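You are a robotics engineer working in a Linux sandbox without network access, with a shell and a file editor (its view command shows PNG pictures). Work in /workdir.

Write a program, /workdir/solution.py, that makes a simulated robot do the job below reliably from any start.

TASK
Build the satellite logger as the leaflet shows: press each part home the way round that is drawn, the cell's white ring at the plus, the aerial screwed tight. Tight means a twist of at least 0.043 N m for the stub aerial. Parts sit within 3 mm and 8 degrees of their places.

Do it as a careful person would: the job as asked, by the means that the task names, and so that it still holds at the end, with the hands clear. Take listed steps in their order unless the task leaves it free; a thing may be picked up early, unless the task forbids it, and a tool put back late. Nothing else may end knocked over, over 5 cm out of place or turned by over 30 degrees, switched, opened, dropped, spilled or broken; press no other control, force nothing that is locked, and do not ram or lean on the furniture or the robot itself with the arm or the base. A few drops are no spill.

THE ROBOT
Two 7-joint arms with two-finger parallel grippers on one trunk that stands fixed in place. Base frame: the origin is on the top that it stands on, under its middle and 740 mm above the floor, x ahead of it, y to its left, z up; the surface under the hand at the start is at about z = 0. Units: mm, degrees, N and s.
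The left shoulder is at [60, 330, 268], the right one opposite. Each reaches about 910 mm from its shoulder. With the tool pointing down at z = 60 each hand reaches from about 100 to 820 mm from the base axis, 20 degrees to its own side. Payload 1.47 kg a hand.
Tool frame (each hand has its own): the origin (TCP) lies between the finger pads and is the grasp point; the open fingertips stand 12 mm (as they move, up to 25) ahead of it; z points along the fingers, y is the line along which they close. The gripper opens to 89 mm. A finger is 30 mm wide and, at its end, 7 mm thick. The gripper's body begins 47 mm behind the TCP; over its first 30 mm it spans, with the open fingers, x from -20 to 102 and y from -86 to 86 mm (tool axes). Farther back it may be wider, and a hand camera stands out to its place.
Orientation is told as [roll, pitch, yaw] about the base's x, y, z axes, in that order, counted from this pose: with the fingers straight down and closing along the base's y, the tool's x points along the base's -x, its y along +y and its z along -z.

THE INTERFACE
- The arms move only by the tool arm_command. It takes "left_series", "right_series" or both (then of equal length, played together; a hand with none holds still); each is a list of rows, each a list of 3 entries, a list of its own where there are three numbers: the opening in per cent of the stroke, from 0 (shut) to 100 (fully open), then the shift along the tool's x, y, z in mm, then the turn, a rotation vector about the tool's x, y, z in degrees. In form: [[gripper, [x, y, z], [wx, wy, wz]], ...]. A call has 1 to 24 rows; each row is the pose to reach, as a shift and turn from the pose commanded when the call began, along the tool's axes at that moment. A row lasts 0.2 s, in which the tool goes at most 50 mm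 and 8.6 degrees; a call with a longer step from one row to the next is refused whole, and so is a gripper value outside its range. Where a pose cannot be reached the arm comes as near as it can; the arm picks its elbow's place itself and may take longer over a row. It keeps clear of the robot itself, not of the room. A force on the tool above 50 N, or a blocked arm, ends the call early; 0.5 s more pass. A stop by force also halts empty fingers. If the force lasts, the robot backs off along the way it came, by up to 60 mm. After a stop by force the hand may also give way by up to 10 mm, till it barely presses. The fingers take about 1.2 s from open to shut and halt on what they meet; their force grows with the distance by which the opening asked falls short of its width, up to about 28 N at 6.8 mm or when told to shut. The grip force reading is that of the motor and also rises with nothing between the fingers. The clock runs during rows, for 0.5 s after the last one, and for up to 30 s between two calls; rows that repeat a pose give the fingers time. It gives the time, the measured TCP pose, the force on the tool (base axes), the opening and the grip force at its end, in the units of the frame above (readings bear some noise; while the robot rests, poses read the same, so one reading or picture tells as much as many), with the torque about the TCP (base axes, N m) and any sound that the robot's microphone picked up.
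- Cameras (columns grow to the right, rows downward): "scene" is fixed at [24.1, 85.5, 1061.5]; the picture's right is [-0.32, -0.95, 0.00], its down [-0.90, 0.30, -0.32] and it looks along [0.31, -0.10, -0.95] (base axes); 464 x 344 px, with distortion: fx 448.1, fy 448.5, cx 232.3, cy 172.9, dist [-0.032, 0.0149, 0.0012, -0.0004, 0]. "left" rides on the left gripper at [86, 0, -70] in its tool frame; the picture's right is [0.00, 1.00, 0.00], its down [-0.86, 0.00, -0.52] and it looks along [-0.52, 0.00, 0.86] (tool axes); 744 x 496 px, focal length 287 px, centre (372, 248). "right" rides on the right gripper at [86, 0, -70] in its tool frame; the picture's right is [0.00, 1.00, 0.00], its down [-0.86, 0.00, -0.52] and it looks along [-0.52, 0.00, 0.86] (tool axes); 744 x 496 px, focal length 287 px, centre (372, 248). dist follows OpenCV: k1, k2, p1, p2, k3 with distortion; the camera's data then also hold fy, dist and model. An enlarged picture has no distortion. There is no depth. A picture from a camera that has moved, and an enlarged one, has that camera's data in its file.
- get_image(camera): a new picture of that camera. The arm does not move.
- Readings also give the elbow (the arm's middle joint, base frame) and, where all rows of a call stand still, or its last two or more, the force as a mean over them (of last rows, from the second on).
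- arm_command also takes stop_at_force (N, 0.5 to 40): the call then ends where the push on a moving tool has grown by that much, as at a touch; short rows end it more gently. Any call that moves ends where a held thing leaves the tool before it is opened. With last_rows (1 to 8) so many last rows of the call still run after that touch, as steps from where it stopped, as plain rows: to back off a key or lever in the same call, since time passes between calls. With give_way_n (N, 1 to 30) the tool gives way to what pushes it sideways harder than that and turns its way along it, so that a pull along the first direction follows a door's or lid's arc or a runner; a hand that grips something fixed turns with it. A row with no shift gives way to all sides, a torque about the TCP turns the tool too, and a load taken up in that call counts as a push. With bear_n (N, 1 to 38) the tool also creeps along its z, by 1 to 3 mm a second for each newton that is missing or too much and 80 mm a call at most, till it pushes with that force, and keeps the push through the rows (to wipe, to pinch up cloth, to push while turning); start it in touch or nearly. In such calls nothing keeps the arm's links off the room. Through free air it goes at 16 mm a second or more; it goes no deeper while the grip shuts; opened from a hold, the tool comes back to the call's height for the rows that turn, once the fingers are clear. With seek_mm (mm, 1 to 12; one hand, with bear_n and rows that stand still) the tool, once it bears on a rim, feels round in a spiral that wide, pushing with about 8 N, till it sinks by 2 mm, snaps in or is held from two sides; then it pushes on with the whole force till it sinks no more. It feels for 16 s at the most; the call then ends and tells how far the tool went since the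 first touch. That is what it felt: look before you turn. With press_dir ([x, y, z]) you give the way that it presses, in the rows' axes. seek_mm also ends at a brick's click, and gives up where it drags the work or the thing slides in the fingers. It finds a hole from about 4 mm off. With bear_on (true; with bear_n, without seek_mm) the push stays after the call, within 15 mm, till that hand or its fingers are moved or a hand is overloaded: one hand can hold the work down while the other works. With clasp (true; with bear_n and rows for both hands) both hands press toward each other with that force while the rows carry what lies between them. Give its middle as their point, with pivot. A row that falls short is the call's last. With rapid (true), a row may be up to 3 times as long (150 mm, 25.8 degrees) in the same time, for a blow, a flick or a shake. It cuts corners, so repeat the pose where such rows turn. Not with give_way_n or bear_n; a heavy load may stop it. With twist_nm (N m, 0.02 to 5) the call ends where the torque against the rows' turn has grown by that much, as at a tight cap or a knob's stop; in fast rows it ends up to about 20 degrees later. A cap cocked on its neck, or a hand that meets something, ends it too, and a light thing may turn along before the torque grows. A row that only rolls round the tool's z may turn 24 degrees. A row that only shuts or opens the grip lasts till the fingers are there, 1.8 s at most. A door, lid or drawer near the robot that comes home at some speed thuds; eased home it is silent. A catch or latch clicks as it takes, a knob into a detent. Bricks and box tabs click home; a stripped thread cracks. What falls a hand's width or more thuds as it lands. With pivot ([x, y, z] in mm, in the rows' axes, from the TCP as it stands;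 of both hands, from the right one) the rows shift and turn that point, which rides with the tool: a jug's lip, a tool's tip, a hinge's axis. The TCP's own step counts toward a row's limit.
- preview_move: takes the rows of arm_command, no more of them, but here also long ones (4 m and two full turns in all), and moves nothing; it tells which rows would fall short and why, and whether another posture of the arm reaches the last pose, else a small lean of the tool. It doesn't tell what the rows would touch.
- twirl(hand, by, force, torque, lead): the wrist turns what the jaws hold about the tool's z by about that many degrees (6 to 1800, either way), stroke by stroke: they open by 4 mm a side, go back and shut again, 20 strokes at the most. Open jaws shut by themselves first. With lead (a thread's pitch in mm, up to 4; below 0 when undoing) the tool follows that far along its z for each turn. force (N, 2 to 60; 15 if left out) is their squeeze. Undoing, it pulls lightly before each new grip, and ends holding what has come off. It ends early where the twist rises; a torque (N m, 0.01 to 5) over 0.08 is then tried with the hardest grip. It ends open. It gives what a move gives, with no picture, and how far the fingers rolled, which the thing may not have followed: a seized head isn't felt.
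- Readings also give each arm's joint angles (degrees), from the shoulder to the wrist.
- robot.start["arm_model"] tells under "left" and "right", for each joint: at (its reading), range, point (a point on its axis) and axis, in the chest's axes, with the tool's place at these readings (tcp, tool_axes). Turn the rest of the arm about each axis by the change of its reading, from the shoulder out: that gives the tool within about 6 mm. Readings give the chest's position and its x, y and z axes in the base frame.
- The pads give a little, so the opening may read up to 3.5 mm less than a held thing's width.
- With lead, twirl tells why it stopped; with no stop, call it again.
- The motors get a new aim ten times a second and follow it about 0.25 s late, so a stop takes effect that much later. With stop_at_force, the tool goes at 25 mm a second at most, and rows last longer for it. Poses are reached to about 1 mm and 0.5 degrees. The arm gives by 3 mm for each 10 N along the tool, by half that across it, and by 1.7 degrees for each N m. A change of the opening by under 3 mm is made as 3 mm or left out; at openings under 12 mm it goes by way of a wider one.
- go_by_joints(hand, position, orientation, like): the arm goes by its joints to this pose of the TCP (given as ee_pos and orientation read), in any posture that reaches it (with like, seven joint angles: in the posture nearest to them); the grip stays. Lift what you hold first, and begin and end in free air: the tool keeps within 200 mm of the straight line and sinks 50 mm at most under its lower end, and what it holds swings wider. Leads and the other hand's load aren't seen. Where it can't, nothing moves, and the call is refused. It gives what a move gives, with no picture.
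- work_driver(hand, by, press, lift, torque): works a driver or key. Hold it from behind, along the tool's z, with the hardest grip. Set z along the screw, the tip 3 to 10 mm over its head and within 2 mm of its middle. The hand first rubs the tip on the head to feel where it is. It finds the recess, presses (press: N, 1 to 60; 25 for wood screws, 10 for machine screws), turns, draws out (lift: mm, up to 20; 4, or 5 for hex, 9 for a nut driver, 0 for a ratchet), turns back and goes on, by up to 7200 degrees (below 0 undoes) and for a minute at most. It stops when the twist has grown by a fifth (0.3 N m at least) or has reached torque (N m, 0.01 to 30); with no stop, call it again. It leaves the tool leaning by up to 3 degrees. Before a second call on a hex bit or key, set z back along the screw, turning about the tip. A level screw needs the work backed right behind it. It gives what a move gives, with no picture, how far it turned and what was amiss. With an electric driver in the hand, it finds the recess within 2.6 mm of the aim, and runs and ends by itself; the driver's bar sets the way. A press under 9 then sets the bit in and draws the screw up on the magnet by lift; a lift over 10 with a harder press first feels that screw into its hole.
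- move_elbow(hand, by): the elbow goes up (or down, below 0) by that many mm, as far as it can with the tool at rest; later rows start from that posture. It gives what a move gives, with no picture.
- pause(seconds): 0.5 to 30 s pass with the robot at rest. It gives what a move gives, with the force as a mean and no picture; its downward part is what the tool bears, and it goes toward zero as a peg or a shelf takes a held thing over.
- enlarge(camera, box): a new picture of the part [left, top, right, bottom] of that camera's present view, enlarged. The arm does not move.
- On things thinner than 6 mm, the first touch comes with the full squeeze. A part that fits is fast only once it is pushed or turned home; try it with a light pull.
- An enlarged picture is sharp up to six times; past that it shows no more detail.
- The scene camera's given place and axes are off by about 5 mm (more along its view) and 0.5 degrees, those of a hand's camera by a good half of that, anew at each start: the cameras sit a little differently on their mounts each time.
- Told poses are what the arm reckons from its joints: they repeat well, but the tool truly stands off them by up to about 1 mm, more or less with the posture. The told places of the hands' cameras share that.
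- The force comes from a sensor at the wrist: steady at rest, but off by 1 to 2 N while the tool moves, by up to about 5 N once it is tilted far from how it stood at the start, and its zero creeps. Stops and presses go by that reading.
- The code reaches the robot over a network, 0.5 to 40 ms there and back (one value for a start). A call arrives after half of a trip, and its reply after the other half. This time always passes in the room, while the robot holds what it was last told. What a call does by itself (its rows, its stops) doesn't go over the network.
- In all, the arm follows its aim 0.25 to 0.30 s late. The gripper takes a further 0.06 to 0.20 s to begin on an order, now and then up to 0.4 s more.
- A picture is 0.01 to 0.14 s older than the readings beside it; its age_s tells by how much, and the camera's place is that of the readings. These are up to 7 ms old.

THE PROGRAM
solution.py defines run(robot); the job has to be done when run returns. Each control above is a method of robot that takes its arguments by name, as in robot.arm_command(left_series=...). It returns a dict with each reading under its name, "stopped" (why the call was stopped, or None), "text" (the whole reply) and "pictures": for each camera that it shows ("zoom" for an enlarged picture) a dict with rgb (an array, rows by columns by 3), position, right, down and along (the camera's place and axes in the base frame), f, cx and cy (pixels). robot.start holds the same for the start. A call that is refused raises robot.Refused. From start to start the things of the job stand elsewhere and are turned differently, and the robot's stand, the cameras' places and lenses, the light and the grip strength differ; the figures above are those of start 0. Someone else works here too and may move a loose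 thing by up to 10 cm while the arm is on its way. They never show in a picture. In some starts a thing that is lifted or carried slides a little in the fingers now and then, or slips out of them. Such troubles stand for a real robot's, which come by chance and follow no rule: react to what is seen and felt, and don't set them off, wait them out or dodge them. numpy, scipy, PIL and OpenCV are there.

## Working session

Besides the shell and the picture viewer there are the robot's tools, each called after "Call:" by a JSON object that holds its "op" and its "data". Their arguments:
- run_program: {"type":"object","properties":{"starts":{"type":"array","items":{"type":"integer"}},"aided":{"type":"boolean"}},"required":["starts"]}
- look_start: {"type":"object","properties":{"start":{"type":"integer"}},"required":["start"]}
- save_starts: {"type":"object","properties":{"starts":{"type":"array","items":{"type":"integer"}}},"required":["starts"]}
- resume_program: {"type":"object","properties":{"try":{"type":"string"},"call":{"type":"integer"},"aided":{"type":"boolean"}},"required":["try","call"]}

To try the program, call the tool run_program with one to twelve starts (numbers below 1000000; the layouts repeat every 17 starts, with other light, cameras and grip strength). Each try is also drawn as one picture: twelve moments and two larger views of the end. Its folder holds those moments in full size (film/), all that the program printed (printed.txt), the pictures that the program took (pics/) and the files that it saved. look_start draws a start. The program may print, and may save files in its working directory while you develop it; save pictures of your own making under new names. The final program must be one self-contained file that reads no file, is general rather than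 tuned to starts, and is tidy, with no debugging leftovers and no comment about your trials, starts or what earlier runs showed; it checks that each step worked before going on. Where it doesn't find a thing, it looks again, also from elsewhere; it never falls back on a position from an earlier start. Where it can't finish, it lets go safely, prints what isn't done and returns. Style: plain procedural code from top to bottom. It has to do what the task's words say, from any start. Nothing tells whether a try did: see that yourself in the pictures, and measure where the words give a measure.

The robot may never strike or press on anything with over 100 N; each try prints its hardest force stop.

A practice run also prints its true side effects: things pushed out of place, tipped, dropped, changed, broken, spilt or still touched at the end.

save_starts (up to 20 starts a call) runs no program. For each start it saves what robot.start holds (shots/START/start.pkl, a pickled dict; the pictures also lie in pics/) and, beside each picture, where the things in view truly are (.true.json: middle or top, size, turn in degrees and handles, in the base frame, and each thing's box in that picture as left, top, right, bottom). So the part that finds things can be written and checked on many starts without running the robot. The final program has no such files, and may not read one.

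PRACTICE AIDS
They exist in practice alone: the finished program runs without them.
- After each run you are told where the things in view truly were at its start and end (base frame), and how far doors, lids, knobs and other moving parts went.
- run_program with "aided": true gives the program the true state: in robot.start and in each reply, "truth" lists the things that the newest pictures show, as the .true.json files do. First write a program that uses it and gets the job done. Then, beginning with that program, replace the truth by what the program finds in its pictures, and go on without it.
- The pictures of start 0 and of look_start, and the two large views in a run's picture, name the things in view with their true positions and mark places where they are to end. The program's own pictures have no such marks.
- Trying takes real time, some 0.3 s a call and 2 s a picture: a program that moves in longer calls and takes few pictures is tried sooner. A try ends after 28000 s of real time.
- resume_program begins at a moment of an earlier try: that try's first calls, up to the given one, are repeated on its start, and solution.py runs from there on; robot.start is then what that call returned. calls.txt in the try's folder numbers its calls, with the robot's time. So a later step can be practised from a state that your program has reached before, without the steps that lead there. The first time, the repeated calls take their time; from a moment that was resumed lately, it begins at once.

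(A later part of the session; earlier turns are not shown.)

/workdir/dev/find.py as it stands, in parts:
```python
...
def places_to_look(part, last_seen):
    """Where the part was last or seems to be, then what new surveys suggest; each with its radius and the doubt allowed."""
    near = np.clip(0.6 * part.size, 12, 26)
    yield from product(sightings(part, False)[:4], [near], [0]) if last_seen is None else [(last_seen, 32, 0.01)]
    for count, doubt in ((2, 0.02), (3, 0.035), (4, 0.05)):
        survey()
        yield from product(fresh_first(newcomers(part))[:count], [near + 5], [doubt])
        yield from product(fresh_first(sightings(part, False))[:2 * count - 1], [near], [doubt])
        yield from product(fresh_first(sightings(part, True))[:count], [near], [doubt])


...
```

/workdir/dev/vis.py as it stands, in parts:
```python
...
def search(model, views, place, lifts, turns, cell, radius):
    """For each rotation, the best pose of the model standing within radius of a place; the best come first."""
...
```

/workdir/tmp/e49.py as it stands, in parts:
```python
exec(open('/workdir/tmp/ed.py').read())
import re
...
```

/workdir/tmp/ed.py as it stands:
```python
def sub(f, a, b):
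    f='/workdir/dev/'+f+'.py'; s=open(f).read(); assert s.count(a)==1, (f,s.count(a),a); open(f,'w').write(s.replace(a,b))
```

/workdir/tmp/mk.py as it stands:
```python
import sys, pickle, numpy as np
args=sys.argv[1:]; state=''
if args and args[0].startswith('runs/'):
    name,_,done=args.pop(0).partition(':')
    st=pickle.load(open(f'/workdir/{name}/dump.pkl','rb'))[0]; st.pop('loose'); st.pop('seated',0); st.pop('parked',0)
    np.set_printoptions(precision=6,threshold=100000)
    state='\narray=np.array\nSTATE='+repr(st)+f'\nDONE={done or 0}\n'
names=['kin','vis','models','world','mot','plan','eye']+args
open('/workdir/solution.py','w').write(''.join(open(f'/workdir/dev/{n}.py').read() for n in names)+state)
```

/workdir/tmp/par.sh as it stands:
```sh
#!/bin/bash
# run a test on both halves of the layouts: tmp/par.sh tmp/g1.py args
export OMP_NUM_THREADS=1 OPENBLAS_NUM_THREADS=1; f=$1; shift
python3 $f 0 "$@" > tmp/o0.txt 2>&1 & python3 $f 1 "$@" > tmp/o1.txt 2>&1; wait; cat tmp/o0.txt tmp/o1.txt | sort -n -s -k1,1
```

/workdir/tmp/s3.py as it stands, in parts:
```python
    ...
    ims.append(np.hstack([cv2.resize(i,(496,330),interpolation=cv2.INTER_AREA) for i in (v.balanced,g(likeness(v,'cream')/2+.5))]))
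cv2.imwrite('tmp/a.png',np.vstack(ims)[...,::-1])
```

```bash
cd /workdir && (tmp/par.sh tmp/g1.py r > tmp/g1_out.txt 2>&1 &) ; cd /workdir; grep -nE "get_image|enlarge|twirl" runs/045_start1006/calls.txt | awk '{printf "%s:%s:%s ", $1, $2, substr($4,1,1)}' | sed -E 's/[0-9]+:([0-9]+:)/\1/g' | fold -w 200; echo; ls runs/045_start1006/pics | grep png | tr '\n' ' ' | cut -c1-900; ls runs/045_start1006/film; cat dev/mot.py
```

```text
1:0.0:g 9:17.5:g 12:21.6:g 15:25.2:g 18:30.1:g 25:42.9:g 28:48.5:g 31:52.4:g 34:58.2:g 38:70.1:e 41:75.3:e 44:80.4:e 50:94.6:e 53:99.8:e 56:105.1:e 59:131.9:e 61:133.3:e 64:137.1:e 69:154.9:e 95:186.4
:e 98:190.2:e 101:193.8:e 106:206.4:e 115:221.7:e 131:240.6:e 134:245.9:e 136:247.2:e 141:258.7:e 154:274.2:e 170:288.4:e 175:304.4:e 178:309.9:e 180:311.7:e 184:323.4:e 193:339.0:e 211:361.2:e 214:36
6.4:e 217:370.1:e 221:379.5:e 233:394.1:e 247:406.8:e 252:420.3:e 255:424.1:e 257:425.4:e 262:440.1:e 290:473.6:e 293:478.8:e 295:480.0:e 299:489.4:e 311:504.3:e 323:514.8:e 332:540.5:e 335:544.4:e 33
8:549.9:e 343:562.3:e 355:577.6:e 377:597.0:e 396:616.1:e 401:634.7:e 404:638.6:e 407:644.0:e 411:655.5:e 424:670.2:e 427:674.4:e 430:678.1:e 434:692.3:e 457:723.4:e 460:727.2:e 463:730.8:e 467:742.2:
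e 479:758.5:e 496:776.1:e 501:792.5:e 504:796.1:e 507:799.9:e 512:814.2:e 534:842.3:e 537:846.3:e 540:851.5:e 544:862.4:e 556:876.7:e 574:892.9:e 595:911.1:e 600:924.7:e 603:928.7:e 606:933.2:e 611:94
5.7:e 624:962.1:e 644:979.6:e 650:999.6:e 653:1003.5:e 656:1007.7:e 661:1020.3:e 670:1033.8:e 691:1053.0:e 696:1071.3:e 700:1076.2:e 703:1080.5:e 710:1097.3:e 725:1117.2:e 738:1128.8:e 753:1140.8:e 77
3:1157.0:e 792:1174.3:e 797:1189.5:e 800:1195.2:e 802:1197.1:e 806:1207.9:e 819:1224.6:e 832:1236.3:e 837:1253.9:e 840:1259.2:e 842:1261.2:e 847:1275.7:e 860:1292.7:e 876:1311.4:e 879:1315.1:e 881:131
6.5:e 885:1327.8:e 897:1342.2:e 914:1358.1:e 919:1367.7:e 922:1371.5:e 925:1377.0:e 930:1390.0:e 940:1402.8:e 953:1414.8:e 958:1428.9:e 961:1432.8:e 964:1438.3:e 969:1451.1:e 981:1464.8:e 991:1521.5:t
 992:1556.3:t 999:1561.7:e 
000_left.png 000_right.png 000_scene.png 001_scene.png 012_right.png 015_right.png 019_right.png 023_right.png 032_left.png 036_left.png 039_left.png 043_left.png 048_zoom.png 052_zoom.png 056_zoom.png 064_zoom.png 068_zoom.png 072_zoom.png 076_zoom.png 078_zoom.png 082_zoom.png 089_zoom.png 1012_zoom.png 1017_zoom.png 1020_zoom.png 1024_zoom.png 1029_zoom.png 1041_zoom.png 1060_zoom.png 118_zoom.png 121_zoom.png 124_zoom.png 130_zoom.png 141_zoom.png 158_zoom.png 161_zoom.png 164_zoom.png 169_zoom.png 184_zoom.png 200_zoom.png 206_zoom.png 209_zoom.png 211_zoom.png 216_zoom.png 226_zoom.png 245_zoom.png 248_zoom.png 251_zoom.png 256_zoom.png 268_zoom.png 283_zoom.png 288_zoom.png 292_zoom.png 294_zoom.png 299_zoom.png 329_zoom.png 332_zoom.png 334_zoom.png 338_zoom.png 351_zoom.png 363_zoom.png 373_zoom.png 376_zoom.png 379_zoom.png 385_zoom.png 397_zoom.png 420_zoom.png 440_zoom.png 44
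00_0s.png
01_43s.png
02_85s.png
03_165s.png
04_234s.png
05_379s.png
06_526s.png
07_763s.png
08_897s.png
09_1106s.png
10_1293s.png
11_1566s.png


# ---------------------------------------------------------------- room for the hand and the arm

CRUISE = 130.0
OPEN_PLACES = ((380, 250, 300), (320, 330, 420), (400, 60, 350))
ARM_RADII = np.array([112, 85, 65, 60, 60, 60, 60, 50, 50])
AROUND = np.array([[0, 0, -1]] + [[np.cos(a), np.sin(a), -0.3] for a in np.arange(8) * np.pi / 4])


class Trouble(Exception):
    """A step went wrong in a way that a new attempt may mend."""


class Lost(Exception):
    """The job cannot be finished."""


@cache
def gripper(opening):
    """A model of the fingers, with points on their tips and all over the hand."""
    solids = gripper_solids(opening)
    fingers, body = build(solids[:6], 50), build(solids[4:], 8)
    near = build(solids[:4], 2.5).edges[:, :3]
    fingers.tips = near[near[:, 2] > fingertip(opening) - 12]
    fingers.points = np.vstack([near, body.edges[:, :3], body.faces[:, :3]])
    return fingers


def crowding(points):
    """Cost of where each set of points lies: infinite in fixed things, high in loose ones."""
    index = cells(points)
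    room = (points[..., 2] - W.fixed[index]).min(-1)
    sunk = (W.loose[index] - points[..., 2]).clip(0)
    in_loose = np.interp(sunk.max(-1), (0, 10, 100), (0, 6, 16)) + 0.006 * sunk.clip(0, 10).sum(-1)
    return np.where(room < 0.6, np.inf, np.exp(-room.clip(0) / 0.8)) + in_loose


def limbs(hand, q):
    """The middles of balls that cover the arm from the elbow to the hand, and from its foot to the elbow."""
    T, J, places = forward(hand, q)
    shoulder = places[0] + np.outer([-45, 45], J[3:, 1])
    return (np.vstack([np.linspace(places[3], places[4], 5), apply(T, np.outer((-110, -150, -200, -250), UP))]),
            np.vstack([np.linspace(places[0] * [1, 1, 0], places[0], 8), shoulder, np.linspace(places[0], places[2], 6)]), T)


def other(hand):
    return HANDS[hand == "left"]


def arm_cost(hand, q):
    """Cost of the arm's nearness to the other one; infinite where it touches that, itself or a fixed thing."""
    outer, inner, T = limbs(hand, q)
    others_outer, others_inner, _ = W.parked[other(hand)]
    points, inner = outer[:, None] + ARM_RADII[:, None, None] * AROUND, np.vstack([inner, others_inner])
    apart = min(cdist(np.vstack([outer, T[:3, 3]]), others_outer).min() - 190, cdist(outer, others_inner).min() - 110)
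    room = (cdist(apply(T, gripper(40).points[::5]), inner) - np.where(inner[:, 2] > 200, 95, 55)).min()
    off_trunk = np.hypot(outer[:, 0], outer[:, 1]).min() - 128
    if min(apart, room, off_trunk) < 0 or (points[..., 2] < W.fixed[cells(points)]).any():
        return np.inf
    return 3 * np.exp(-apart / 30) + 1.5 * np.exp(-room / 15) + 3 * np.exp(-off_trunk / 15)


def joint_margins(hand, q):
    low, high = np.transpose(W.robot.start["arm_model"][hand]["range"])
    return np.r_[q - low, high - q]


def strain(hand, T):
    """Cost of the arm's posture at a tool pose; infinite where it is out of reach or touches something."""
    q = posture(hand, T)
    if q is None:
        return np.inf
    margins = np.r_[joint_margins(hand, q), q[3] - 25, abs(q[5]) - 5]
    if margins.min() < 4:
        return np.inf
    cost = np.exp(-margins / 7).sum() + (q[4] / 170) ** 2 + (max(q[1], 0) / 70) ** 2 + (max(abs(q[0] - 10) - 70, 0) / 15) ** 2
    return cost + arm_cost(hand, q) + likeness_cost(T, W.barred[hand], 60, 120)


def likeness_cost(T, poses, reach, lever):
    """Cost of being near poses that have failed; a turn counts by the way that it makes at the lever's end."""
    return sum(3 * np.exp(-np.linalg.norm(step_between(T, pose) * np.repeat([1, lever], 3)) / reach) for pose in poses)


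# ---------------------------------------------------------------- moving

def command(hand, steps, **options):
    rows = [[W.opening[hand] / 0.888, list(step[:3]), list(np.degrees(step[3:]))] for step in steps]
    return call("arm_command", **{hand + "_series": rows}, **options)


def move(hand, T, stride=40.0, **options):
    """Go straight to a tool pose; tells why it stopped, if it did."""
    step = step_between(tool(hand), T)
    count = int(max(np.linalg.norm(step[:3]) / stride, np.degrees(np.linalg.norm(step[3:])) / 7)) + 1
    stopped = command(hand, np.linspace(0, step, count + 1)[1:25], **options)["stopped"]
    return stopped or (move(hand, T, stride, **options) if count > 24 else None)


def shift(hand, by, **options):
    return move(hand, shifted(tool(hand), by), **options)


def settle(hand, T):
    """Go to a tool pose and work off what friction in the joints leaves over."""
    stopped = move(hand, T, stride=3, stop_at_force=10)
    for _ in range(4):
        error = step_between(tool(hand), T)
        if stopped or np.linalg.norm(error * [1, 1, 1, 30, 30, 30]) < 0.4:
            break
        stopped = command(hand, [0.6 * error])["stopped"]
    if stopped or np.linalg.norm(tool(hand)[:3, 3] - T[:3, 3]) > 2.5:
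        raise Trouble("the hand did not get to its place")


def open_to(hand, opening):
    W.opening[hand] = min(opening, 88.8)
    command(hand, np.zeros((2, 6)))


def width(hand):
    return W.readings[hand + "_width"]


def holds(hand):
    return W.opening[hand] == 0 and width(hand) > 4


def force(hand):
    return np.array(W.readings[hand + "_wrist_force"], float)


def hover(hand, T, height):
    """The pose at a height from which the hand gets to T most freely: straight down, along its fingers or inwards."""
    back, outward = -T[:3, 2] * [1, 1, 0], unit((T[:3, 3] - [60, 330 * SIDE[hand], 0]) * [1, 1, 0])
    points = apply(T, gripper(round(W.opening[hand] or 30)).points)
    ways = [aside + max(0, height - T[2, 3]) * UP for aside in (0 * UP, 80 * back, 160 * back, 50 * outward, 100 * outward)]
    return shifted(T, min(ways, key=lambda way: strain(hand, shifted(T, way)) + np.hypot(*way[:2]) / 60
                          + crowding(points + np.outer((0.2, 0.4, 0.7, 1), way)[:, None]).mean()))


def sweep_is_clear(hand, first, last):
    """Whether the hand, with what it may hold, and the arm stay clear on the way between two postures."""
    if joint_margins(hand, last).min() < 0:
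        return False
    for q in np.linspace(first, last, int(np.abs(last - first).max() / 6) + 3)[1:-1]:
        points = apply(forward(hand, q)[0], gripper(round(W.opening[hand] or 30)).points) - 25 * UP
        index = cells(points)
        if (points[:, 2] < np.maximum(W.fixed[index], W.loose[index].clip(45))).any() or arm_cost(hand, q) == np.inf:
            return False
    return True


def swing(hand, first, last):
    """Go by the joints from one posture to another, in halves where the way is long; tells why it stopped."""
    if np.abs(last - first).max() < 110:
        T = forward(hand, last)[0]
        angles = Rotation.from_matrix(T[:3, :3] @ DOWN).as_euler("xyz", degrees=True)
        try:
            reply = call("go_by_joints", hand=hand, position=list(T[:3, 3]), orientation=list(angles), like=list(last))
            return reply["stopped"]
        except W.robot.Refused:
            if np.abs(last - first).max() < 20:
                return "refused"
    return swing(hand, first, (first + last) / 2) or swing(hand, (first + last) / 2, last)


def routes(hand, T):
    """Lists of poses from over the hand to over T: straight across at rising heights, then by way of open places."""
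    ends = []
    for height in (CRUISE, 170, 220, 280, 350):
        ends.append([hover(hand, tool(hand), height), hover(hand, T, height)])
        yield ends[-1]
    for (x, y, z), yaw, (first, _), (_, last) in product(OPEN_PLACES, (180, 90, 270), ends[::2], ends[::2]):
        yield [first, pointing_down([x, y * SIDE[hand], z], yaw), last]


def clear_way(hand, T):
    """The first route to over T on which nothing is in the way, with its postures; None if there is none."""
    for route in routes(hand, T):
        postures = [inverse(hand, route[0], joints(hand))] + [posture(hand, pose) for pose in route[1:]]
        if all(q is not None for q in postures) and all(sweep_is_clear(hand, a, b) for a, b in zip(postures, postures[1:])):
            return route, postures
    return None


def follow(hand, route, postures):
    """Go straight to the first pose of a route, and on by the joints."""
    stopped = np.linalg.norm((route[0] - tool(hand))[:3, 3]) > 5 and move(hand, route[0])
    if stopped or any(swing(hand, first, last) for first, last in zip(postures, postures[1:])):
        raise Trouble("the arm did not get through")


def travel(hand, T):
    """Rise, swing over to above a tool pose, and come down on it. Out of a tight place, first go back the way it came."""
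    if hand != W.active:
        park(W.active)
        W.active = hand
    W.barred[hand].append(T)
    way, way_back = clear_way(hand, T), W.way_back.pop(hand, None)
    if way is None and way_back:
        follow(hand, *way_back)
        way = clear_way(hand, T)
    if way is None:
        raise Trouble("the arm has no way there")
    route, postures = way
    follow(hand, route, postures)
    W.way_back[hand] = route[::-1], postures[::-1]
    if np.linalg.norm((route[-1] - T)[:3, 3]) > 1 and move(hand, T, stop_at_force=10):
        raise Trouble("the hand met something")
    W.barred[hand].pop()


def parking_pose(hand):
    return pointing_down([200, np.clip(480 * SIDE[hand], W.mat[1, 3] - 520, W.mat[1, 3] + 470), 520], 135 * SIDE[hand])


def park(hand):
    travel(hand, parking_pose(hand))
```

```bash
cd /workdir && cat > tmp/pic.py <<'E'
# tmp/pic.py RUN call call ... : the pictures that a final build took at these calls
import sys,glob,re,cv2,numpy as np
run=sys.argv[1]
calls=[int(l.split()[0]) for l in open(f'runs/{run}/calls.txt') if re.search('get_image|enlarge',l)]
files=sorted((f for f in glob.glob(f'runs/{run}/pics/*.png') if '/000_' not in f),key=lambda f:int(f.split('/')[-1].split('_')[0]))
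assert len(files)==len(calls),(len(files),len(calls))
ims=[]
for c in map(int,sys.argv[2:]):
    im=cv2.resize(cv2.imread(files[calls.index(c)]),(420,280),interpolation=cv2.INTER_AREA); cv2.putText(im,str(c),(5,20),0,0.7,(0,0,255),2); ims.append(im)
ims+=[0*ims[0]]*(-len(ims)%3)
cv2.imwrite('tmp/a.png',np.vstack([np.hstack(ims[i:i+3]) for i in range(0,len(ims),3)]))
E
python3 tmp/pic.py 045_start1006 404 407 411 427 430 434 460 467 479; sed -n 411,457p runs/045_start1006/calls.txt | awk '{printf "%s:%s:%s ", $1, $2, substr($4,1,1)}'
```

```text
411:655.5:e 412:657.3:a 413:658.0:a 414:658.8:a 415:659.5:a 416:660.2:a 417:661.7:a 418:662.8:a 419:663.5:a 420:664.6:a 421:666.0:g 422:668.5:a 423:670.2:a 424:670.2:e 425:671.8:g 426:674.4:a 427:674.4:e 428:675.6:g 429:678.1:a 430:678.1:e 431:686.5:a 432:688.8:g 433:692.3:a 434:692.3:e 435:694.1:a 436:694.8:a 437:695.6:a 438:696.3:a 439:697.0:a 440:698.2:a 441:699.7:a 442:700.8:a 443:701.8:a 444:704.1:g 445:706.3:g 446:710.0:a 447:711.5:a 448:712.2:a 449:713.0:a 450:713.7:a 451:715.0:a 452:715.8:a 453:716.8:a 454:718.8:g 455:722.1:a 456:723.4:a 457:723.4:e 
```

View /workdir/tmp/a.png

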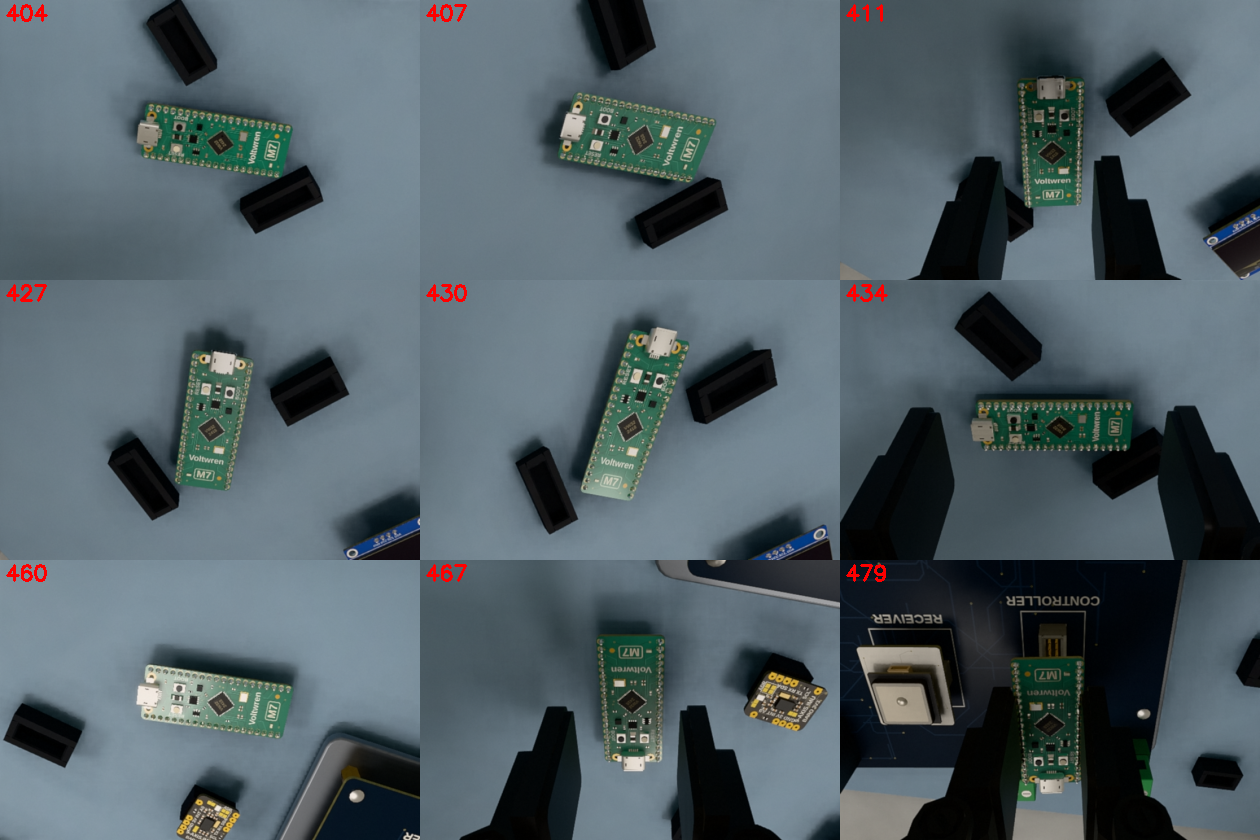

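```bash
cd /workdir && cat dev/plan.py; sleep 420; cat tmp/g1_out.txt tmp/o0.txt tmp/o1.txt
```

```text
# ---------------------------------------------------------------- choosing a grasp

FLIP = frame(rotation=turn("z", 180))


def tool_axes(closing, ahead, lean):
    """The tool's axes, closing along one direction and pointing along another, then leant about the first."""
    ahead = Rotation.from_rotvec(lean * closing, degrees=True).apply(unit(ahead - (ahead @ closing) * closing))
    return np.c_[np.cross(closing, ahead), closing, ahead]


def best_grasp(part, solid, R, P, cost_at_goal, stretch=1, skew=0):
    """The best grasp of one of the part's solids with the tool turned by R, which closes along an axis of the part.

    Stretch lets the pads take it nearer its end.
    Skew turns the fingers about the vertical; their squeeze may bring the part round.
    """
    axis, ahead = np.abs(R[:, 1]).argmax(), R[:, 2]
    across, along = np.delete(np.diag(solid.half), axis, axis=0)
    across = across * (axis == 2 or not part.round)
    points = np.array([a * across + b * along for a, b in product(np.linspace(-1, 1, 11), repeat=2)])
    local, size = points @ R, 2 * solid.half[axis]
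    aside, depth = (values.ravel() for values in np.meshgrid(stretch * np.arange(-15, 16, 1.5), np.arange(-6, 13, 0.75)))
    overlaps = 15.5 - np.abs(local[:, 0] - aside[:, None]), depth[:, None] - local[:, 2]
    least = 1.3 if solid.half[2] < 1 else 0  # the very tips ride up over the edge of a thin board
    cover = np.interp(overlaps[0], (0, 3), (0, 1)) * np.interp(overlaps[1], (least, 4), (0, 1))
    share = cover.mean(1) + 1e-9
    off_centre = cover @ (local[:, 0] + (solid.middle - part.middle) @ R[:, 0]) / len(points) / share
    origins = solid.middle + np.outer(aside, R[:, 0]) + np.outer(depth - fingertip(size), ahead)
    cost = np.where(share < 0.15, np.inf, -np.log(share)) + ((off_centre / 12) ** 2 + (aside / 25) ** 2) / stretch
    cost += 0.005 * depth + cost_at_goal(origins[:, None] + gripper(round(size - 2)).tips @ R.T)
    askew = about(solid.middle, Rotation.from_rotvec(skew * P[2, :3], degrees=True).as_matrix())
    span = max(size, 2 * np.abs((part.hull - solid.middle) @ askew[:3, :3] @ R[:, 1]).max()) if skew else size
    options = []
    for opening in np.minimum(span + np.array([5, 9]), 88):
        back = (fingertip(size) - fingertip(opening)) * ahead
        tips = (origins + back)[:, None] + gripper(round(opening)).tips @ R.T
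        total = cost + crowding(apply(P @ askew, tips)) + 1.5 / max(opening - span, 0.01) + abs(skew) / 15
        pose = askew @ frame(origins[total.argmin()], R)
        options.append(SimpleNamespace(cost=total.min(), pose=pose, size=size, opening=opening))
    return min(options, key=lambda option: option.cost)


def hand_cost(T, opening):
    """Cost of the hand at a pose and on its last stretch towards it."""
    points = gripper(round(opening)).points
    return crowding(apply(T, points + [[[0, 0, 0]], [[0, 0, -22]]])).max() + (angle_between(T[:3, 2], -UP) / 60) ** 2


def rests(part, axis):
    """The angles about its x or y axis at which the part rests on a level top."""
    outline = part.hull[:, [1 - axis, 2]] - part.middle[[1 - axis, 2]]
    outline = outline[ConvexHull(outline).vertices]
    angles = []
    for a, b in zip(outline, np.roll(outline, -1, axis=0)):
        along = unit(b - a)
        if min(-a @ along, b @ along) > 0.14 * abs(a @ [along[1], -along[0]]):
            angles.append(np.degrees(np.arctan2(along[1], along[0])) * (1 if axis else -1))
    return angles


def standing(part, R, place):
    """Pose of the part, turned by R, on the floor at a place."""
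    return frame(np.r_[place[:2] - (R @ part.middle)[:2], place[2] - (part.hull @ R[2]).min()], R)


def twins(part, P):
    """The poses in which the part looks the same as in P, as far as they matter for a grasp."""
    if not part.round:
        return [P]
    if abs(P[2, 2]) > 0.9:
        return [P @ frame(rotation=turn("z", yaw)) for yaw in range(0, 180, 30)]
    level = unit(np.cross(UP, P[:3, 2]))
    return [frame(P[:3, 3], np.c_[np.cross(level, P[:3, 2]), level, P[:3, 2]])]


def approaches(P, grasp):
    """Both ways round and with both hands: the cost, the hand and the grasp's pose in the part's frame."""
    for G in (grasp.pose, grasp.pose @ FLIP):
        cost = grasp.cost + hand_cost(P @ G, grasp.opening) + likeness_cost(P @ G, W.failed, 8, 20)
        for hand in HANDS if cost < np.inf else ():
            total = cost + strain(hand, P @ G) + 0.15 * (hand != W.active)
            if total < np.inf:
                yield total, hand, G


def seat_cost(part, hand, T, size):
    """Cost of the hand's pose at the seat; to screw, the wrist needs room to both sides."""
    cost = hand_cost(T, size + 5) + strain(hand, T)
    if part.name == "aerial" and cost < np.inf:
        cost += (posture(hand, T)[6] / 30) ** 2
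    return cost


def direct_plans(part, P, seat):
    """Ways to take the part so that it goes into its seat with the fingers pointing down."""
    lean = 90 * round(seat[2, 0])
    for start in twins(part, P):
        for axis in (1,) if part.round else (0, 1):
            R = tool_axes(np.eye(3)[axis], -UP, lean)
            grasp = best_grasp(part, part.grip, R, start, lambda tips: crowding(apply(seat, tips)))
            goals = twins(part, seat) + [T @ FLIP for T in twins(part, seat)] if part.round and lean == 0 else [seat]
            for cost, hand, G in approaches(start, grasp):
                ends = [seat_cost(part, hand, goal @ G, grasp.size) for goal in goals]
                yield SimpleNamespace(cost=cost + min(ends), hand=hand, start=start, grasp=G, size=grasp.size,
                                      opening=grasp.opening, goal=goals[np.argmin(ends)], kind="seat")


def free_places(near):
    """Some bare, level places, the nearest to a point first."""
    edges = grown(W.floor.astype(np.uint8), 1) > W.floor
    handy = (GRID[..., 0] > 130) & (within_mat(W.mat, GRID) > -120)
    bare = (np.maximum(W.fixed, W.loose) <= W.floor.clip(0, MAT_TOP)) & ~edges & handy
    room = cv2.distanceTransform(bare.astype(np.uint8), cv2.DIST_L2, 5)
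    merit = np.where(room > 22, room.clip(0, 42) + W.floor - np.linalg.norm(GRID - near, axis=-1) / 25, -np.inf)
    places = []
    while merit.max() > -np.inf and len(places) < 10:
        best = np.unravel_index(merit.argmax(), CELLS)
        places.append(GRID[best] + W.floor[best] * UP)
        merit[window(places[-1], 70)] = -np.inf
    return places


def level_cost(points):
    """Cost of each set of points above a bare top at height zero; what reaches below it means letting go higher up."""
    room = points[..., 2].min(-1)
    return np.where(room < -32, np.inf, np.where(room < 0.8, 1.2 - room / 10, np.exp(-room.clip(0) / 0.8)))


def face_down(part, P):
    return part.name in MODULES and P[2, 2] < -0.77


def carries(part, start, rest, R, **options):
    """Ways to take the part with the tool turned by R and to hold it as in rest; a module on its face is taken by its plug."""
    by_plug = face_down(part, start)
    solid = part.solids[1] if by_plug else part.bounds if abs(R[2, 1]) > 0.9 else part.grip

    def cost_at_rest(tips):
        return level_cost(apply(rest, tips)) + np.where(by_plug & (tips[..., 2].max(1) > -1), np.inf, 0)

    grasp = best_grasp(part, solid, R, start, cost_at_rest, **options)
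    for cost, hand, G in approaches(start, grasp):
        points = apply(rest @ G, gripper(round(grasp.size + 5)).points)
        cost += level_cost(points) + (angle_between((rest @ G)[:3, 2], -UP) / 60) ** 2 + 3.5
        yield SimpleNamespace(cost=cost, hand=hand, start=start, grasp=G, size=grasp.size, opening=grasp.opening,
                              goal=shifted(rest, max(0, 0.8 - points[:, 2].min()) * UP), kind="shift" if options else "turn")


def turnings(part, start, seat):
    """Ways to set the part down nearer upright; a module on its face is let go as soon as it would tip the right way."""
    for axis in (1,) if part.round else (0, 1):
        steep = min(75, np.degrees(np.arctan2(part.bounds.half[1 - axis], part.middle[2])) - 13)
        angles = rests(part, axis) + [steep, -steep, steep - 7, 7 - steep] * int(face_down(part, start))
        for angle in angles if abs(start[2, axis]) < 0.4 else ():
            rest = standing(part, turn("xy"[axis], angle), np.zeros(3))
            for lean in range(-180, 180, 5) if tilt(rest, seat) < tilt(start, seat) - 20 else ():
                R = tool_axes(np.eye(3)[axis], -UP, lean)
                slants = [angle_between(-T[2, :3], R[:, 2]) for T in (start, rest)]
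                if max(slants) < 70 and sum(slants) < 125:
                    yield from carries(part, start, rest, R)


def shiftings(part, start):
    """Ways to fetch the part out of a tight place and to set it down as it lies."""
    rest = standing(part, start[:3, :3], np.zeros(3))
    skews = (0,) if part.round and abs(start[2, 2]) > 0.9 else (0, -20, 20, -40, 40)
    for axis in (1, 2) if part.round else (0, 1, 2):
        for lean, skew in product(range(-60, 61, 15), skews) if abs(start[2, axis]) < 0.4 else ():
            R = tool_axes(np.eye(3)[axis], -start[2, :3], lean)
            yield from carries(part, start, rest, R, stretch=1 + part.size / 44, skew=skew)


def tilt(P, seat):
    """By how many degrees a part in the pose P is tilted from the way it sits in its seat."""
    return angle_between(P[2, :3], seat[2, :3])


def awkwardness(hand, P, seat):
    """Cost of coming at a part that lies tilted from half way between above and its own top."""
    top = P[:3, :3] @ seat[2, :3]
    if top[2] > 0.95:
        return 0
    closing = unit(np.cross(UP, top + 1e-6))
    ahead = Rotation.from_rotvec(40 * closing, degrees=True).apply(-UP)
    T = frame(P[:3, 3] - 35 * ahead, np.c_[np.cross(closing, ahead), closing, ahead])
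    return min(3, *(strain(hand, T @ G) + hand_cost(T @ G, 35) for G in (np.eye(4), FLIP)))


def staged_plans(P, seat, takes):
    """The best of these takes, each with places in the open where a hand that can reach the seat takes the part anew."""
    able = [hand for hand in HANDS if min(strain(hand, pointing_down(seat[:3, 3], yaw)) for yaw in (90, 270)) < 1.5]
    places = [place for place in free_places((P[:3, 3] + seat[:3, 3]) / 2)
              if any(260 < np.hypot(*(place[:2] - [60, 330 * SIDE[hand]])) < 600 for hand in able or HANDS)]
    takes = [(take.cost + tilt(take.goal, seat) / 10 + 5 * W.shifts * (take.kind == "shift"), take) for take in takes]
    for least, take in sorted(takes, key=lambda entry: entry[0])[:5]:
        for rank, place in enumerate(places[:4]):
            for goal in (frame(place, turn("z", yaw)) @ take.goal for yaw in range(0, 360, 30)):
                cost = least + 0.1 * rank + crowding(apply(goal @ take.grasp, gripper(round(take.size + 5)).points))
                if cost < least + 3:
                    cost += strain(take.hand, goal @ take.grasp) + awkwardness(take.hand, goal, seat)
                    yield SimpleNamespace(**{**vars(take), "cost": cost, "goal": goal})


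def choose_plan(part, P, seat):
    """The cheapest next move for a part in the pose P: into its seat, a turn nearer upright, or a shift into the open."""
    plans, starts = list(direct_plans(part, P, seat)), twins(part, P)
    if all(plan.cost > 4.5 for plan in plans):
        plans += staged_plans(P, seat, (take for start in starts for take in turnings(part, start, seat)))
    if all(plan.cost > 4.5 + tilt(P, seat) / 10 for plan in plans):
        plans += staged_plans(P, seat, (take for start in starts for take in shiftings(part, start)))
    if all(plan.cost == np.inf for plan in plans):
        raise Trouble("no way to grip it")
    return min(plans, key=lambda plan: plan.cost)
0 
2 contT rank[(0, 7)]
4 
6 charT rank[(1, 2)]
1 
3 
5 term rank[(2, 0)]
7 term rank[(2, 3)], contT rank[(0, 8)]
```

```bash
cd /workdir && sleep 240; cat tmp/g1_out.txt; pgrep -f g1.py
```

```text
15654
15663
15664
```

```bash
cd /workdir && python3 - <<'E'
exec(open('/workdir/tmp/ed.py').read())
sub('find','((2, 0.02), (3, 0.035), (4, 0.05))','((2, 0.02), (3, 0.035), (6, 0.05))')
E
for i in $(seq 55); do pgrep -f g1.py >/dev/null || break; sleep 10; done; cat tmp/g1_out.txt
```

```text
0 
1 
2 contT rank[(0, 7)]
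3 
4 
5 term rank[(2, 0)]
6 charT rank[(1, 2)]
7 term rank[(2, 3)], contT rank[(0, 8)]
8 term rank[(2, 1)], charT rank[(1, 1)]
9 
10 char rank[(2, 16)]
11 term rank[(2, 1)]
12 
13 term rank[(3, 1)]
14 termT rank[(3, 3)]
15 
16 knob rank[(0, 13)]
```

```bash
cd /workdir && python3 tmp/mk.py find dbg job && python3 -c "import ast;ast.parse(open('solution.py').read())"
```

```text
(no output)
```

Call:
{"op": "run_program", "data": {"starts": [1009,1010,1011,1012,1013,1014,1015,1016,1017,1018,1019,1021], "aided": true}}

```text
start 1009: the simulator could not run this start; take another

start 1010: the simulator could not run this start; take another

start 1011: the simulator could not run this start; take another

start 1012: the simulator could not run this start; take another

start 1013: the simulator could not run this start; take another

start 1014: the program ran to its end; ended at 2074 s after 909 calls; force stops 0; side effects: logger terminal on the floor; picture: runs/047_start1014/film.png
truly, at the start (base frame, mm): carrier board middle [317.0, -101.0, 29.0], turned 8.0 degrees; logger controller middle [285.0, 246.0, 14.0], turned 30.0 degrees; logger display middle [253.0, 177.0, 18.0], turned -90.0 degrees; satellite receiver middle [343.0, 281.0, 16.0], turned 53.0 degrees; motion sensor middle [333.0, 107.0, 18.0], turned -90.0 degrees; memory module middle [135.0, -55.0, 6.0], turned 63.0 degrees; radio module middle [282.0, 37.0, 15.0], turned 16.0 degrees; charging module middle [206.0, -335.0, 14.0], turned -30.0 degrees; menu encoder middle [243.0, -267.0, 16.0], turned -12.0 degrees; screw terminal middle [330.0, 27.0, 15.0], turned -30.0 degrees; screw terminal middle [368.0, -474.0, 9.0], turned -176.0 degrees; menu knob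 middle [285.0, -302.0, 16.0], turned -115.0 degrees; stub aerial middle [323.0, -383.0, 36.0], turned -90.0 degrees; logger cell middle [445.0, -358.0, 17.0], turned 6.0 degrees; leaflet middle [606.0, -55.0, 133.0], turned -88.0 degrees; logger work board middle [338.0, -68.0, 9.0], turned -90.0 degrees
truly, at the end (base frame, mm): carrier board middle [317.0, -101.0, 29.0], turned 8.0 degrees; logger controller middle [285.0, 246.0, 14.0], turned 30.0 degrees; logger display middle [253.0, 177.0, 18.0], turned -90.0 degrees; satellite receiver middle [343.0, 281.0, 16.0], turned 53.0 degrees; motion sensor middle [333.0, 107.0, 18.0], turned -90.0 degrees; memory module middle [135.0, -55.0, 6.0], turned 63.0 degrees; radio module middle [282.0, 37.0, 15.0], turned 16.0 degrees; charging module middle [206.0, -335.0, 14.0], turned -30.0 degrees; menu encoder middle [243.0, -267.0, 16.0], turned -12.0 degrees; screw terminal middle [197.0, -51.0, 44.0], turned 8.0 degrees; menu knob middle [285.0, -302.0, 16.0], turned -115.0 degrees; logger work board middle [338.0, -68.0, 9.0], turned -90.0 degrees; leaflet middle [606.0, -55.0, 133.0], turned -88.0 degrees
Stopped: the terminal is nowhere to be seen. Not done: terminal, cell, receiver, controller, radio, sensor, display, memory, charger, encoder, knob, aerial

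start 1015: the simulator could not run this start; take another

start 1016: the program ran to its end; ended at 1058 s after 521 calls; force stops 0; side effects: none; picture: runs/047_start1016/film.png
truly, at the start (base frame, mm): carrier board middle [258.0, -18.0, 29.0], turned -90.0 degrees; logger controller middle [70.0, 239.0, 6.0], turned 94.0 degrees; logger display middle [203.0, 227.0, 18.0], turned -90.0 degrees; satellite receiver middle [333.0, 266.0, 16.0], turned 134.0 degrees; motion sensor middle [283.0, 157.0, 18.0], turned -90.0 degrees; memory module middle [123.0, 38.0, 6.0], turned -31.0 degrees; radio module middle [76.0, 110.0, 7.0], turned -178.0 degrees; charging module middle [249.0, -373.0, 14.0], turned -161.0 degrees; menu encoder middle [296.0, -369.0, 16.0], turned 134.0 degrees; screw terminal middle [384.0, -47.0, 15.0], turned 171.0 degrees; screw terminal middle [366.0, -343.0, 15.0], turned -117.0 degrees; menu knob middle [390.0, -294.0, 16.0], turned -105.0 degrees; stub aerial middle [273.0, -333.0, 36.0], turned -90.0 degrees; logger cell middle [344.0, -243.0, 21.0], turned -90.0 degrees; leaflet middle [549.0, -87.0, 133.0], turned -92.0 degrees; logger work board middle [288.0, -18.0, 9.0], turned -90.0 degrees
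truly, at the end (base frame, mm): carrier board middle [258.0, -18.0, 29.0], turned -90.0 degrees; logger controller middle [45.0, 258.0, 6.0], turned 79.0 degrees; logger display middle [203.0, 227.0, 18.0], turned -90.0 degrees; satellite receiver middle [282.0, 12.0, 42.0], turned -90.0 degrees; motion sensor middle [283.0, 157.0, 18.0], turned -90.0 degrees; memory module middle [123.0, 38.0, 6.0], turned -31.0 degrees; radio module middle [76.0, 110.0, 7.0], turned -178.0 degrees; charging module middle [249.0, -373.0, 14.0], turned -161.0 degrees; menu encoder middle [296.0, -369.0, 16.0], turned 134.0 degrees; screw terminal middle [324.0, 48.0, 44.0], turned -90.0 degrees; screw terminal middle [324.0, 94.0, 44.0], turned -90.0 degrees; stub aerial middle [273.0, -333.0, 36.0], turned -90.0 degrees; logger cell middle [318.0, -60.0, 44.0], turned -90.0 degrees; logger work board middle [288.0, -18.0, 9.0], turned -90.0 degrees
Stopped: all attempts at the controller failed. Not done: controller, radio, sensor, display, memory, charger, encoder, knob, aerial

start 1017: the program ran to its end; ended at 1793 s after 953 calls; force stops 0; side effects: none; picture: runs/047_start1017/film.png
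truly, at the start (base frame, mm): carrier board middle [308.0, -168.0, 29.0], turned -90.0 degrees; logger controller middle [97.0, -112.0, 6.0], turned 111.0 degrees; logger display middle [253.0, 77.0, 18.0], turned -90.0 degrees; satellite receiver middle [168.0, -87.0, 8.0], turned -178.0 degrees; motion sensor middle [333.0, 7.0, 18.0], turned -90.0 degrees; memory module middle [281.0, 192.0, 14.0], turned 163.0 degrees; radio module middle [126.0, 175.0, 7.0], turned -143.0 degrees; charging module middle [216.0, -450.0, 14.0], turned -79.0 degrees; menu encoder middle [203.0, -333.0, 15.0], turned 176.0 degrees; screw terminal middle [505.0, -218.0, 9.0], turned -90.0 degrees; screw terminal middle [369.0, -525.0, 15.0], turned -80.0 degrees; menu knob middle [224.0, -528.0, 16.0], turned -32.0 degrees; stub aerial middle [323.0, -483.0, 36.0], turned -90.0 degrees; logger cell middle [444.0, -425.0, 17.0], turned -136.0 degrees; blue work t-shirt middle [351.0, -677.0, 44.0], its own corners (two of the hem, then the upper outer ends) [[342.0, -583.0, 3.0], [370.0, -688.0, 2.0], [221.0, -596.0, 12.0], [410.0, -608.0, 1.0]], the middle of its top edge [318.0, -787.0, 5.0], 12% lying open; logger work board middle [338.0, -168.0, 9.0], turned -90.0 degrees
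truly, at the end (base frame, mm): carrier board middle [308.0, -168.0, 29.0], turned -90.0 degrees; logger controller middle [335.0, -86.0, 40.0], turned -90.0 degrees; logger display middle [270.0, -146.0, 39.0], turned -90.0 degrees; satellite receiver middle [332.0, -137.0, 42.0], turned -90.0 degrees; motion sensor middle [322.0, -188.0, 39.0], turned -90.0 degrees; memory module middle [266.0, -86.0, 40.0], turned -90.0 degrees; radio module middle [316.0, -234.0, 40.0], turned -90.0 degrees; charging module middle [264.0, -250.0, 40.0], turned -90.0 degrees; menu encoder middle [268.0, -200.0, 49.0], turned -90.0 degrees; screw terminal middle [374.0, -102.0, 44.0], turned -90.0 degrees; screw terminal middle [374.0, -56.0, 44.0], turned -90.0 degrees; menu knob middle [268.0, -200.0, 62.0], turned 84.0 degrees; stub aerial middle [330.0, -272.0, 66.0], turned -147.0 degrees; logger cell middle [368.0, -210.0, 44.0], turned -90.0 degrees; logger work board middle [338.0, -168.0, 9.0], turned -90.0 degrees; leaflet middle [608.0, -168.0, 133.0], turned -90.0 degrees

start 1018: the program ran to its end; ended at 2119 s after 1169 calls; force stops 0; side effects: none; picture: runs/047_start1018/film.png
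truly, at the start (base frame, mm): carrier board middle [308.0, 32.0, 29.0], turned -90.0 degrees; logger controller middle [387.0, 280.0, 14.0], turned -140.0 degrees; logger display middle [253.0, 277.0, 18.0], turned -90.0 degrees; satellite receiver middle [178.0, 98.0, 8.0], turned -132.0 degrees; motion sensor middle [333.0, 207.0, 18.0], turned -90.0 degrees; memory module middle [113.0, 90.0, 6.0], turned 48.0 degrees; radio module middle [212.0, 399.0, 15.0], turned 53.0 degrees; menu encoder middle [436.0, -203.0, 16.0], turned -128.0 degrees; screw terminal middle [348.0, -147.0, 15.0], turned -90.0 degrees; screw terminal middle [398.0, -338.0, 15.0], turned -117.0 degrees; menu knob middle [237.0, -135.0, 16.0], turned -35.0 degrees; stub aerial middle [323.0, -283.0, 36.0], turned -90.0 degrees; logger cell middle [394.0, -193.0, 21.0], turned -90.0 degrees; leaflet middle [623.0, 133.0, 133.0], turned -90.0 degrees; logger work board middle [338.0, 32.0, 9.0], turned -90.0 degrees
truly, at the end (base frame, mm): carrier board middle [308.0, 32.0, 29.0], turned -90.0 degrees; logger controller middle [335.0, 114.0, 40.0], turned -90.0 degrees; logger display middle [270.0, 54.0, 39.0], turned -90.0 degrees; satellite receiver middle [332.0, 62.0, 42.0], turned -90.0 degrees; motion sensor middle [322.0, 12.0, 39.0], turned -90.0 degrees; memory module middle [266.0, 114.0, 40.0], turned -90.0 degrees; radio module middle [316.0, -34.0, 40.0], turned -90.0 degrees; charging module middle [264.0, -50.0, 40.0], turned -90.0 degrees; menu encoder middle [268.0, 0.0, 49.0], turned -90.0 degrees; screw terminal middle [374.0, 144.0, 44.0], turned -90.0 degrees; screw terminal middle [374.0, 98.0, 44.0], turned -90.0 degrees; menu knob middle [268.0, 0.0, 62.0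], turned -6.0 degrees; stub aerial middle [330.0, -72.0, 66.0], turned -60.0 degrees; logger cell middle [368.0, -10.0, 44.0], turned -90.0 degrees; logger work board middle [338.0, 32.0, 9.0], turned -90.0 degrees; leaflet middle [623.0, 133.0, 133.0], turned -90.0 degrees

start 1019: the program ran to its end; ended at 2664 s after 1406 calls; force stops 0; side effects: none; picture: runs/047_start1019/film.png
truly, at the start (base frame, mm): carrier board middle [349.0, 72.0, 29.0], turned -2.0 degrees; logger controller middle [190.0, 323.0, 6.0], turned 5.0 degrees; logger display middle [253.0, 277.0, 18.0], turned -90.0 degrees; satellite receiver middle [281.0, 332.0, 16.0], turned -172.0 degrees; motion sensor middle [333.0, 207.0, 18.0], turned -90.0 degrees; memory module middle [148.0, 207.0, 6.0], turned 30.0 degrees; radio module middle [333.0, 347.0, 19.0], turned -90.0 degrees; charging module middle [282.0, -335.0, 14.0], turned -15.0 degrees; menu encoder middle [262.0, -94.0, 16.0], turned 160.0 degrees; screw terminal middle [344.0, -39.0, 15.0], turned 78.0 degrees; screw terminal middle [174.0, -161.0, 9.0], turned 81.0 degrees; menu knob middle [202.0, -284.0, 16.0], turned 1.0 degrees; stub aerial middle [323.0, -283.0, 36.0], turned -90.0 degrees; logger cell middle [366.0, -252.0, 17.0], turned 119.0 degrees; logger work board middle [338.0, 32.0, 9.0], turned -90.0 degrees; leaflet middle [609.0, 61.0, 133.0], turned -89.0 degrees
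truly, at the end (base frame, mm): carrier board middle [349.0, 72.0, 29.0], turned -3.0 degrees; logger controller middle [269.0, 102.0, 40.0], turned -3.0 degrees; logger display middle [326.0, 35.0, 39.0], turned -3.0 degrees; satellite receiver middle [321.0, 97.0, 42.0], turned -3.0 degrees; motion sensor middle [370.0, 85.0, 39.0], turned -2.0 degrees; memory module middle [266.0, 33.0, 40.0], turned -3.0 degrees; radio module middle [416.0, 77.0, 40.0], turned -2.0 degrees; charging module middle [429.0, 24.0, 40.0], turned -2.0 degrees; menu encoder middle [380.0, 30.0, 49.0], turned -2.0 degrees; screw terminal middle [240.0, 143.0, 44.0], turned -2.0 degrees; screw terminal middle [286.0, 141.0, 44.0], turned -3.0 degrees; menu knob middle [380.0, 30.0, 62.0], turned -34.0 degrees; stub aerial middle [454.0, 89.0, 66.0], turned -122.0 degrees; logger cell middle [394.0, 130.0, 44.0], turned -3.0 degrees; leaflet middle [609.0, 61.0, 133.0], turned -89.0 degrees; logger work board middle [338.0, 32.0, 9.0], turned -90.0 degrees

start 1021: the simulator could not run this start; take another
```

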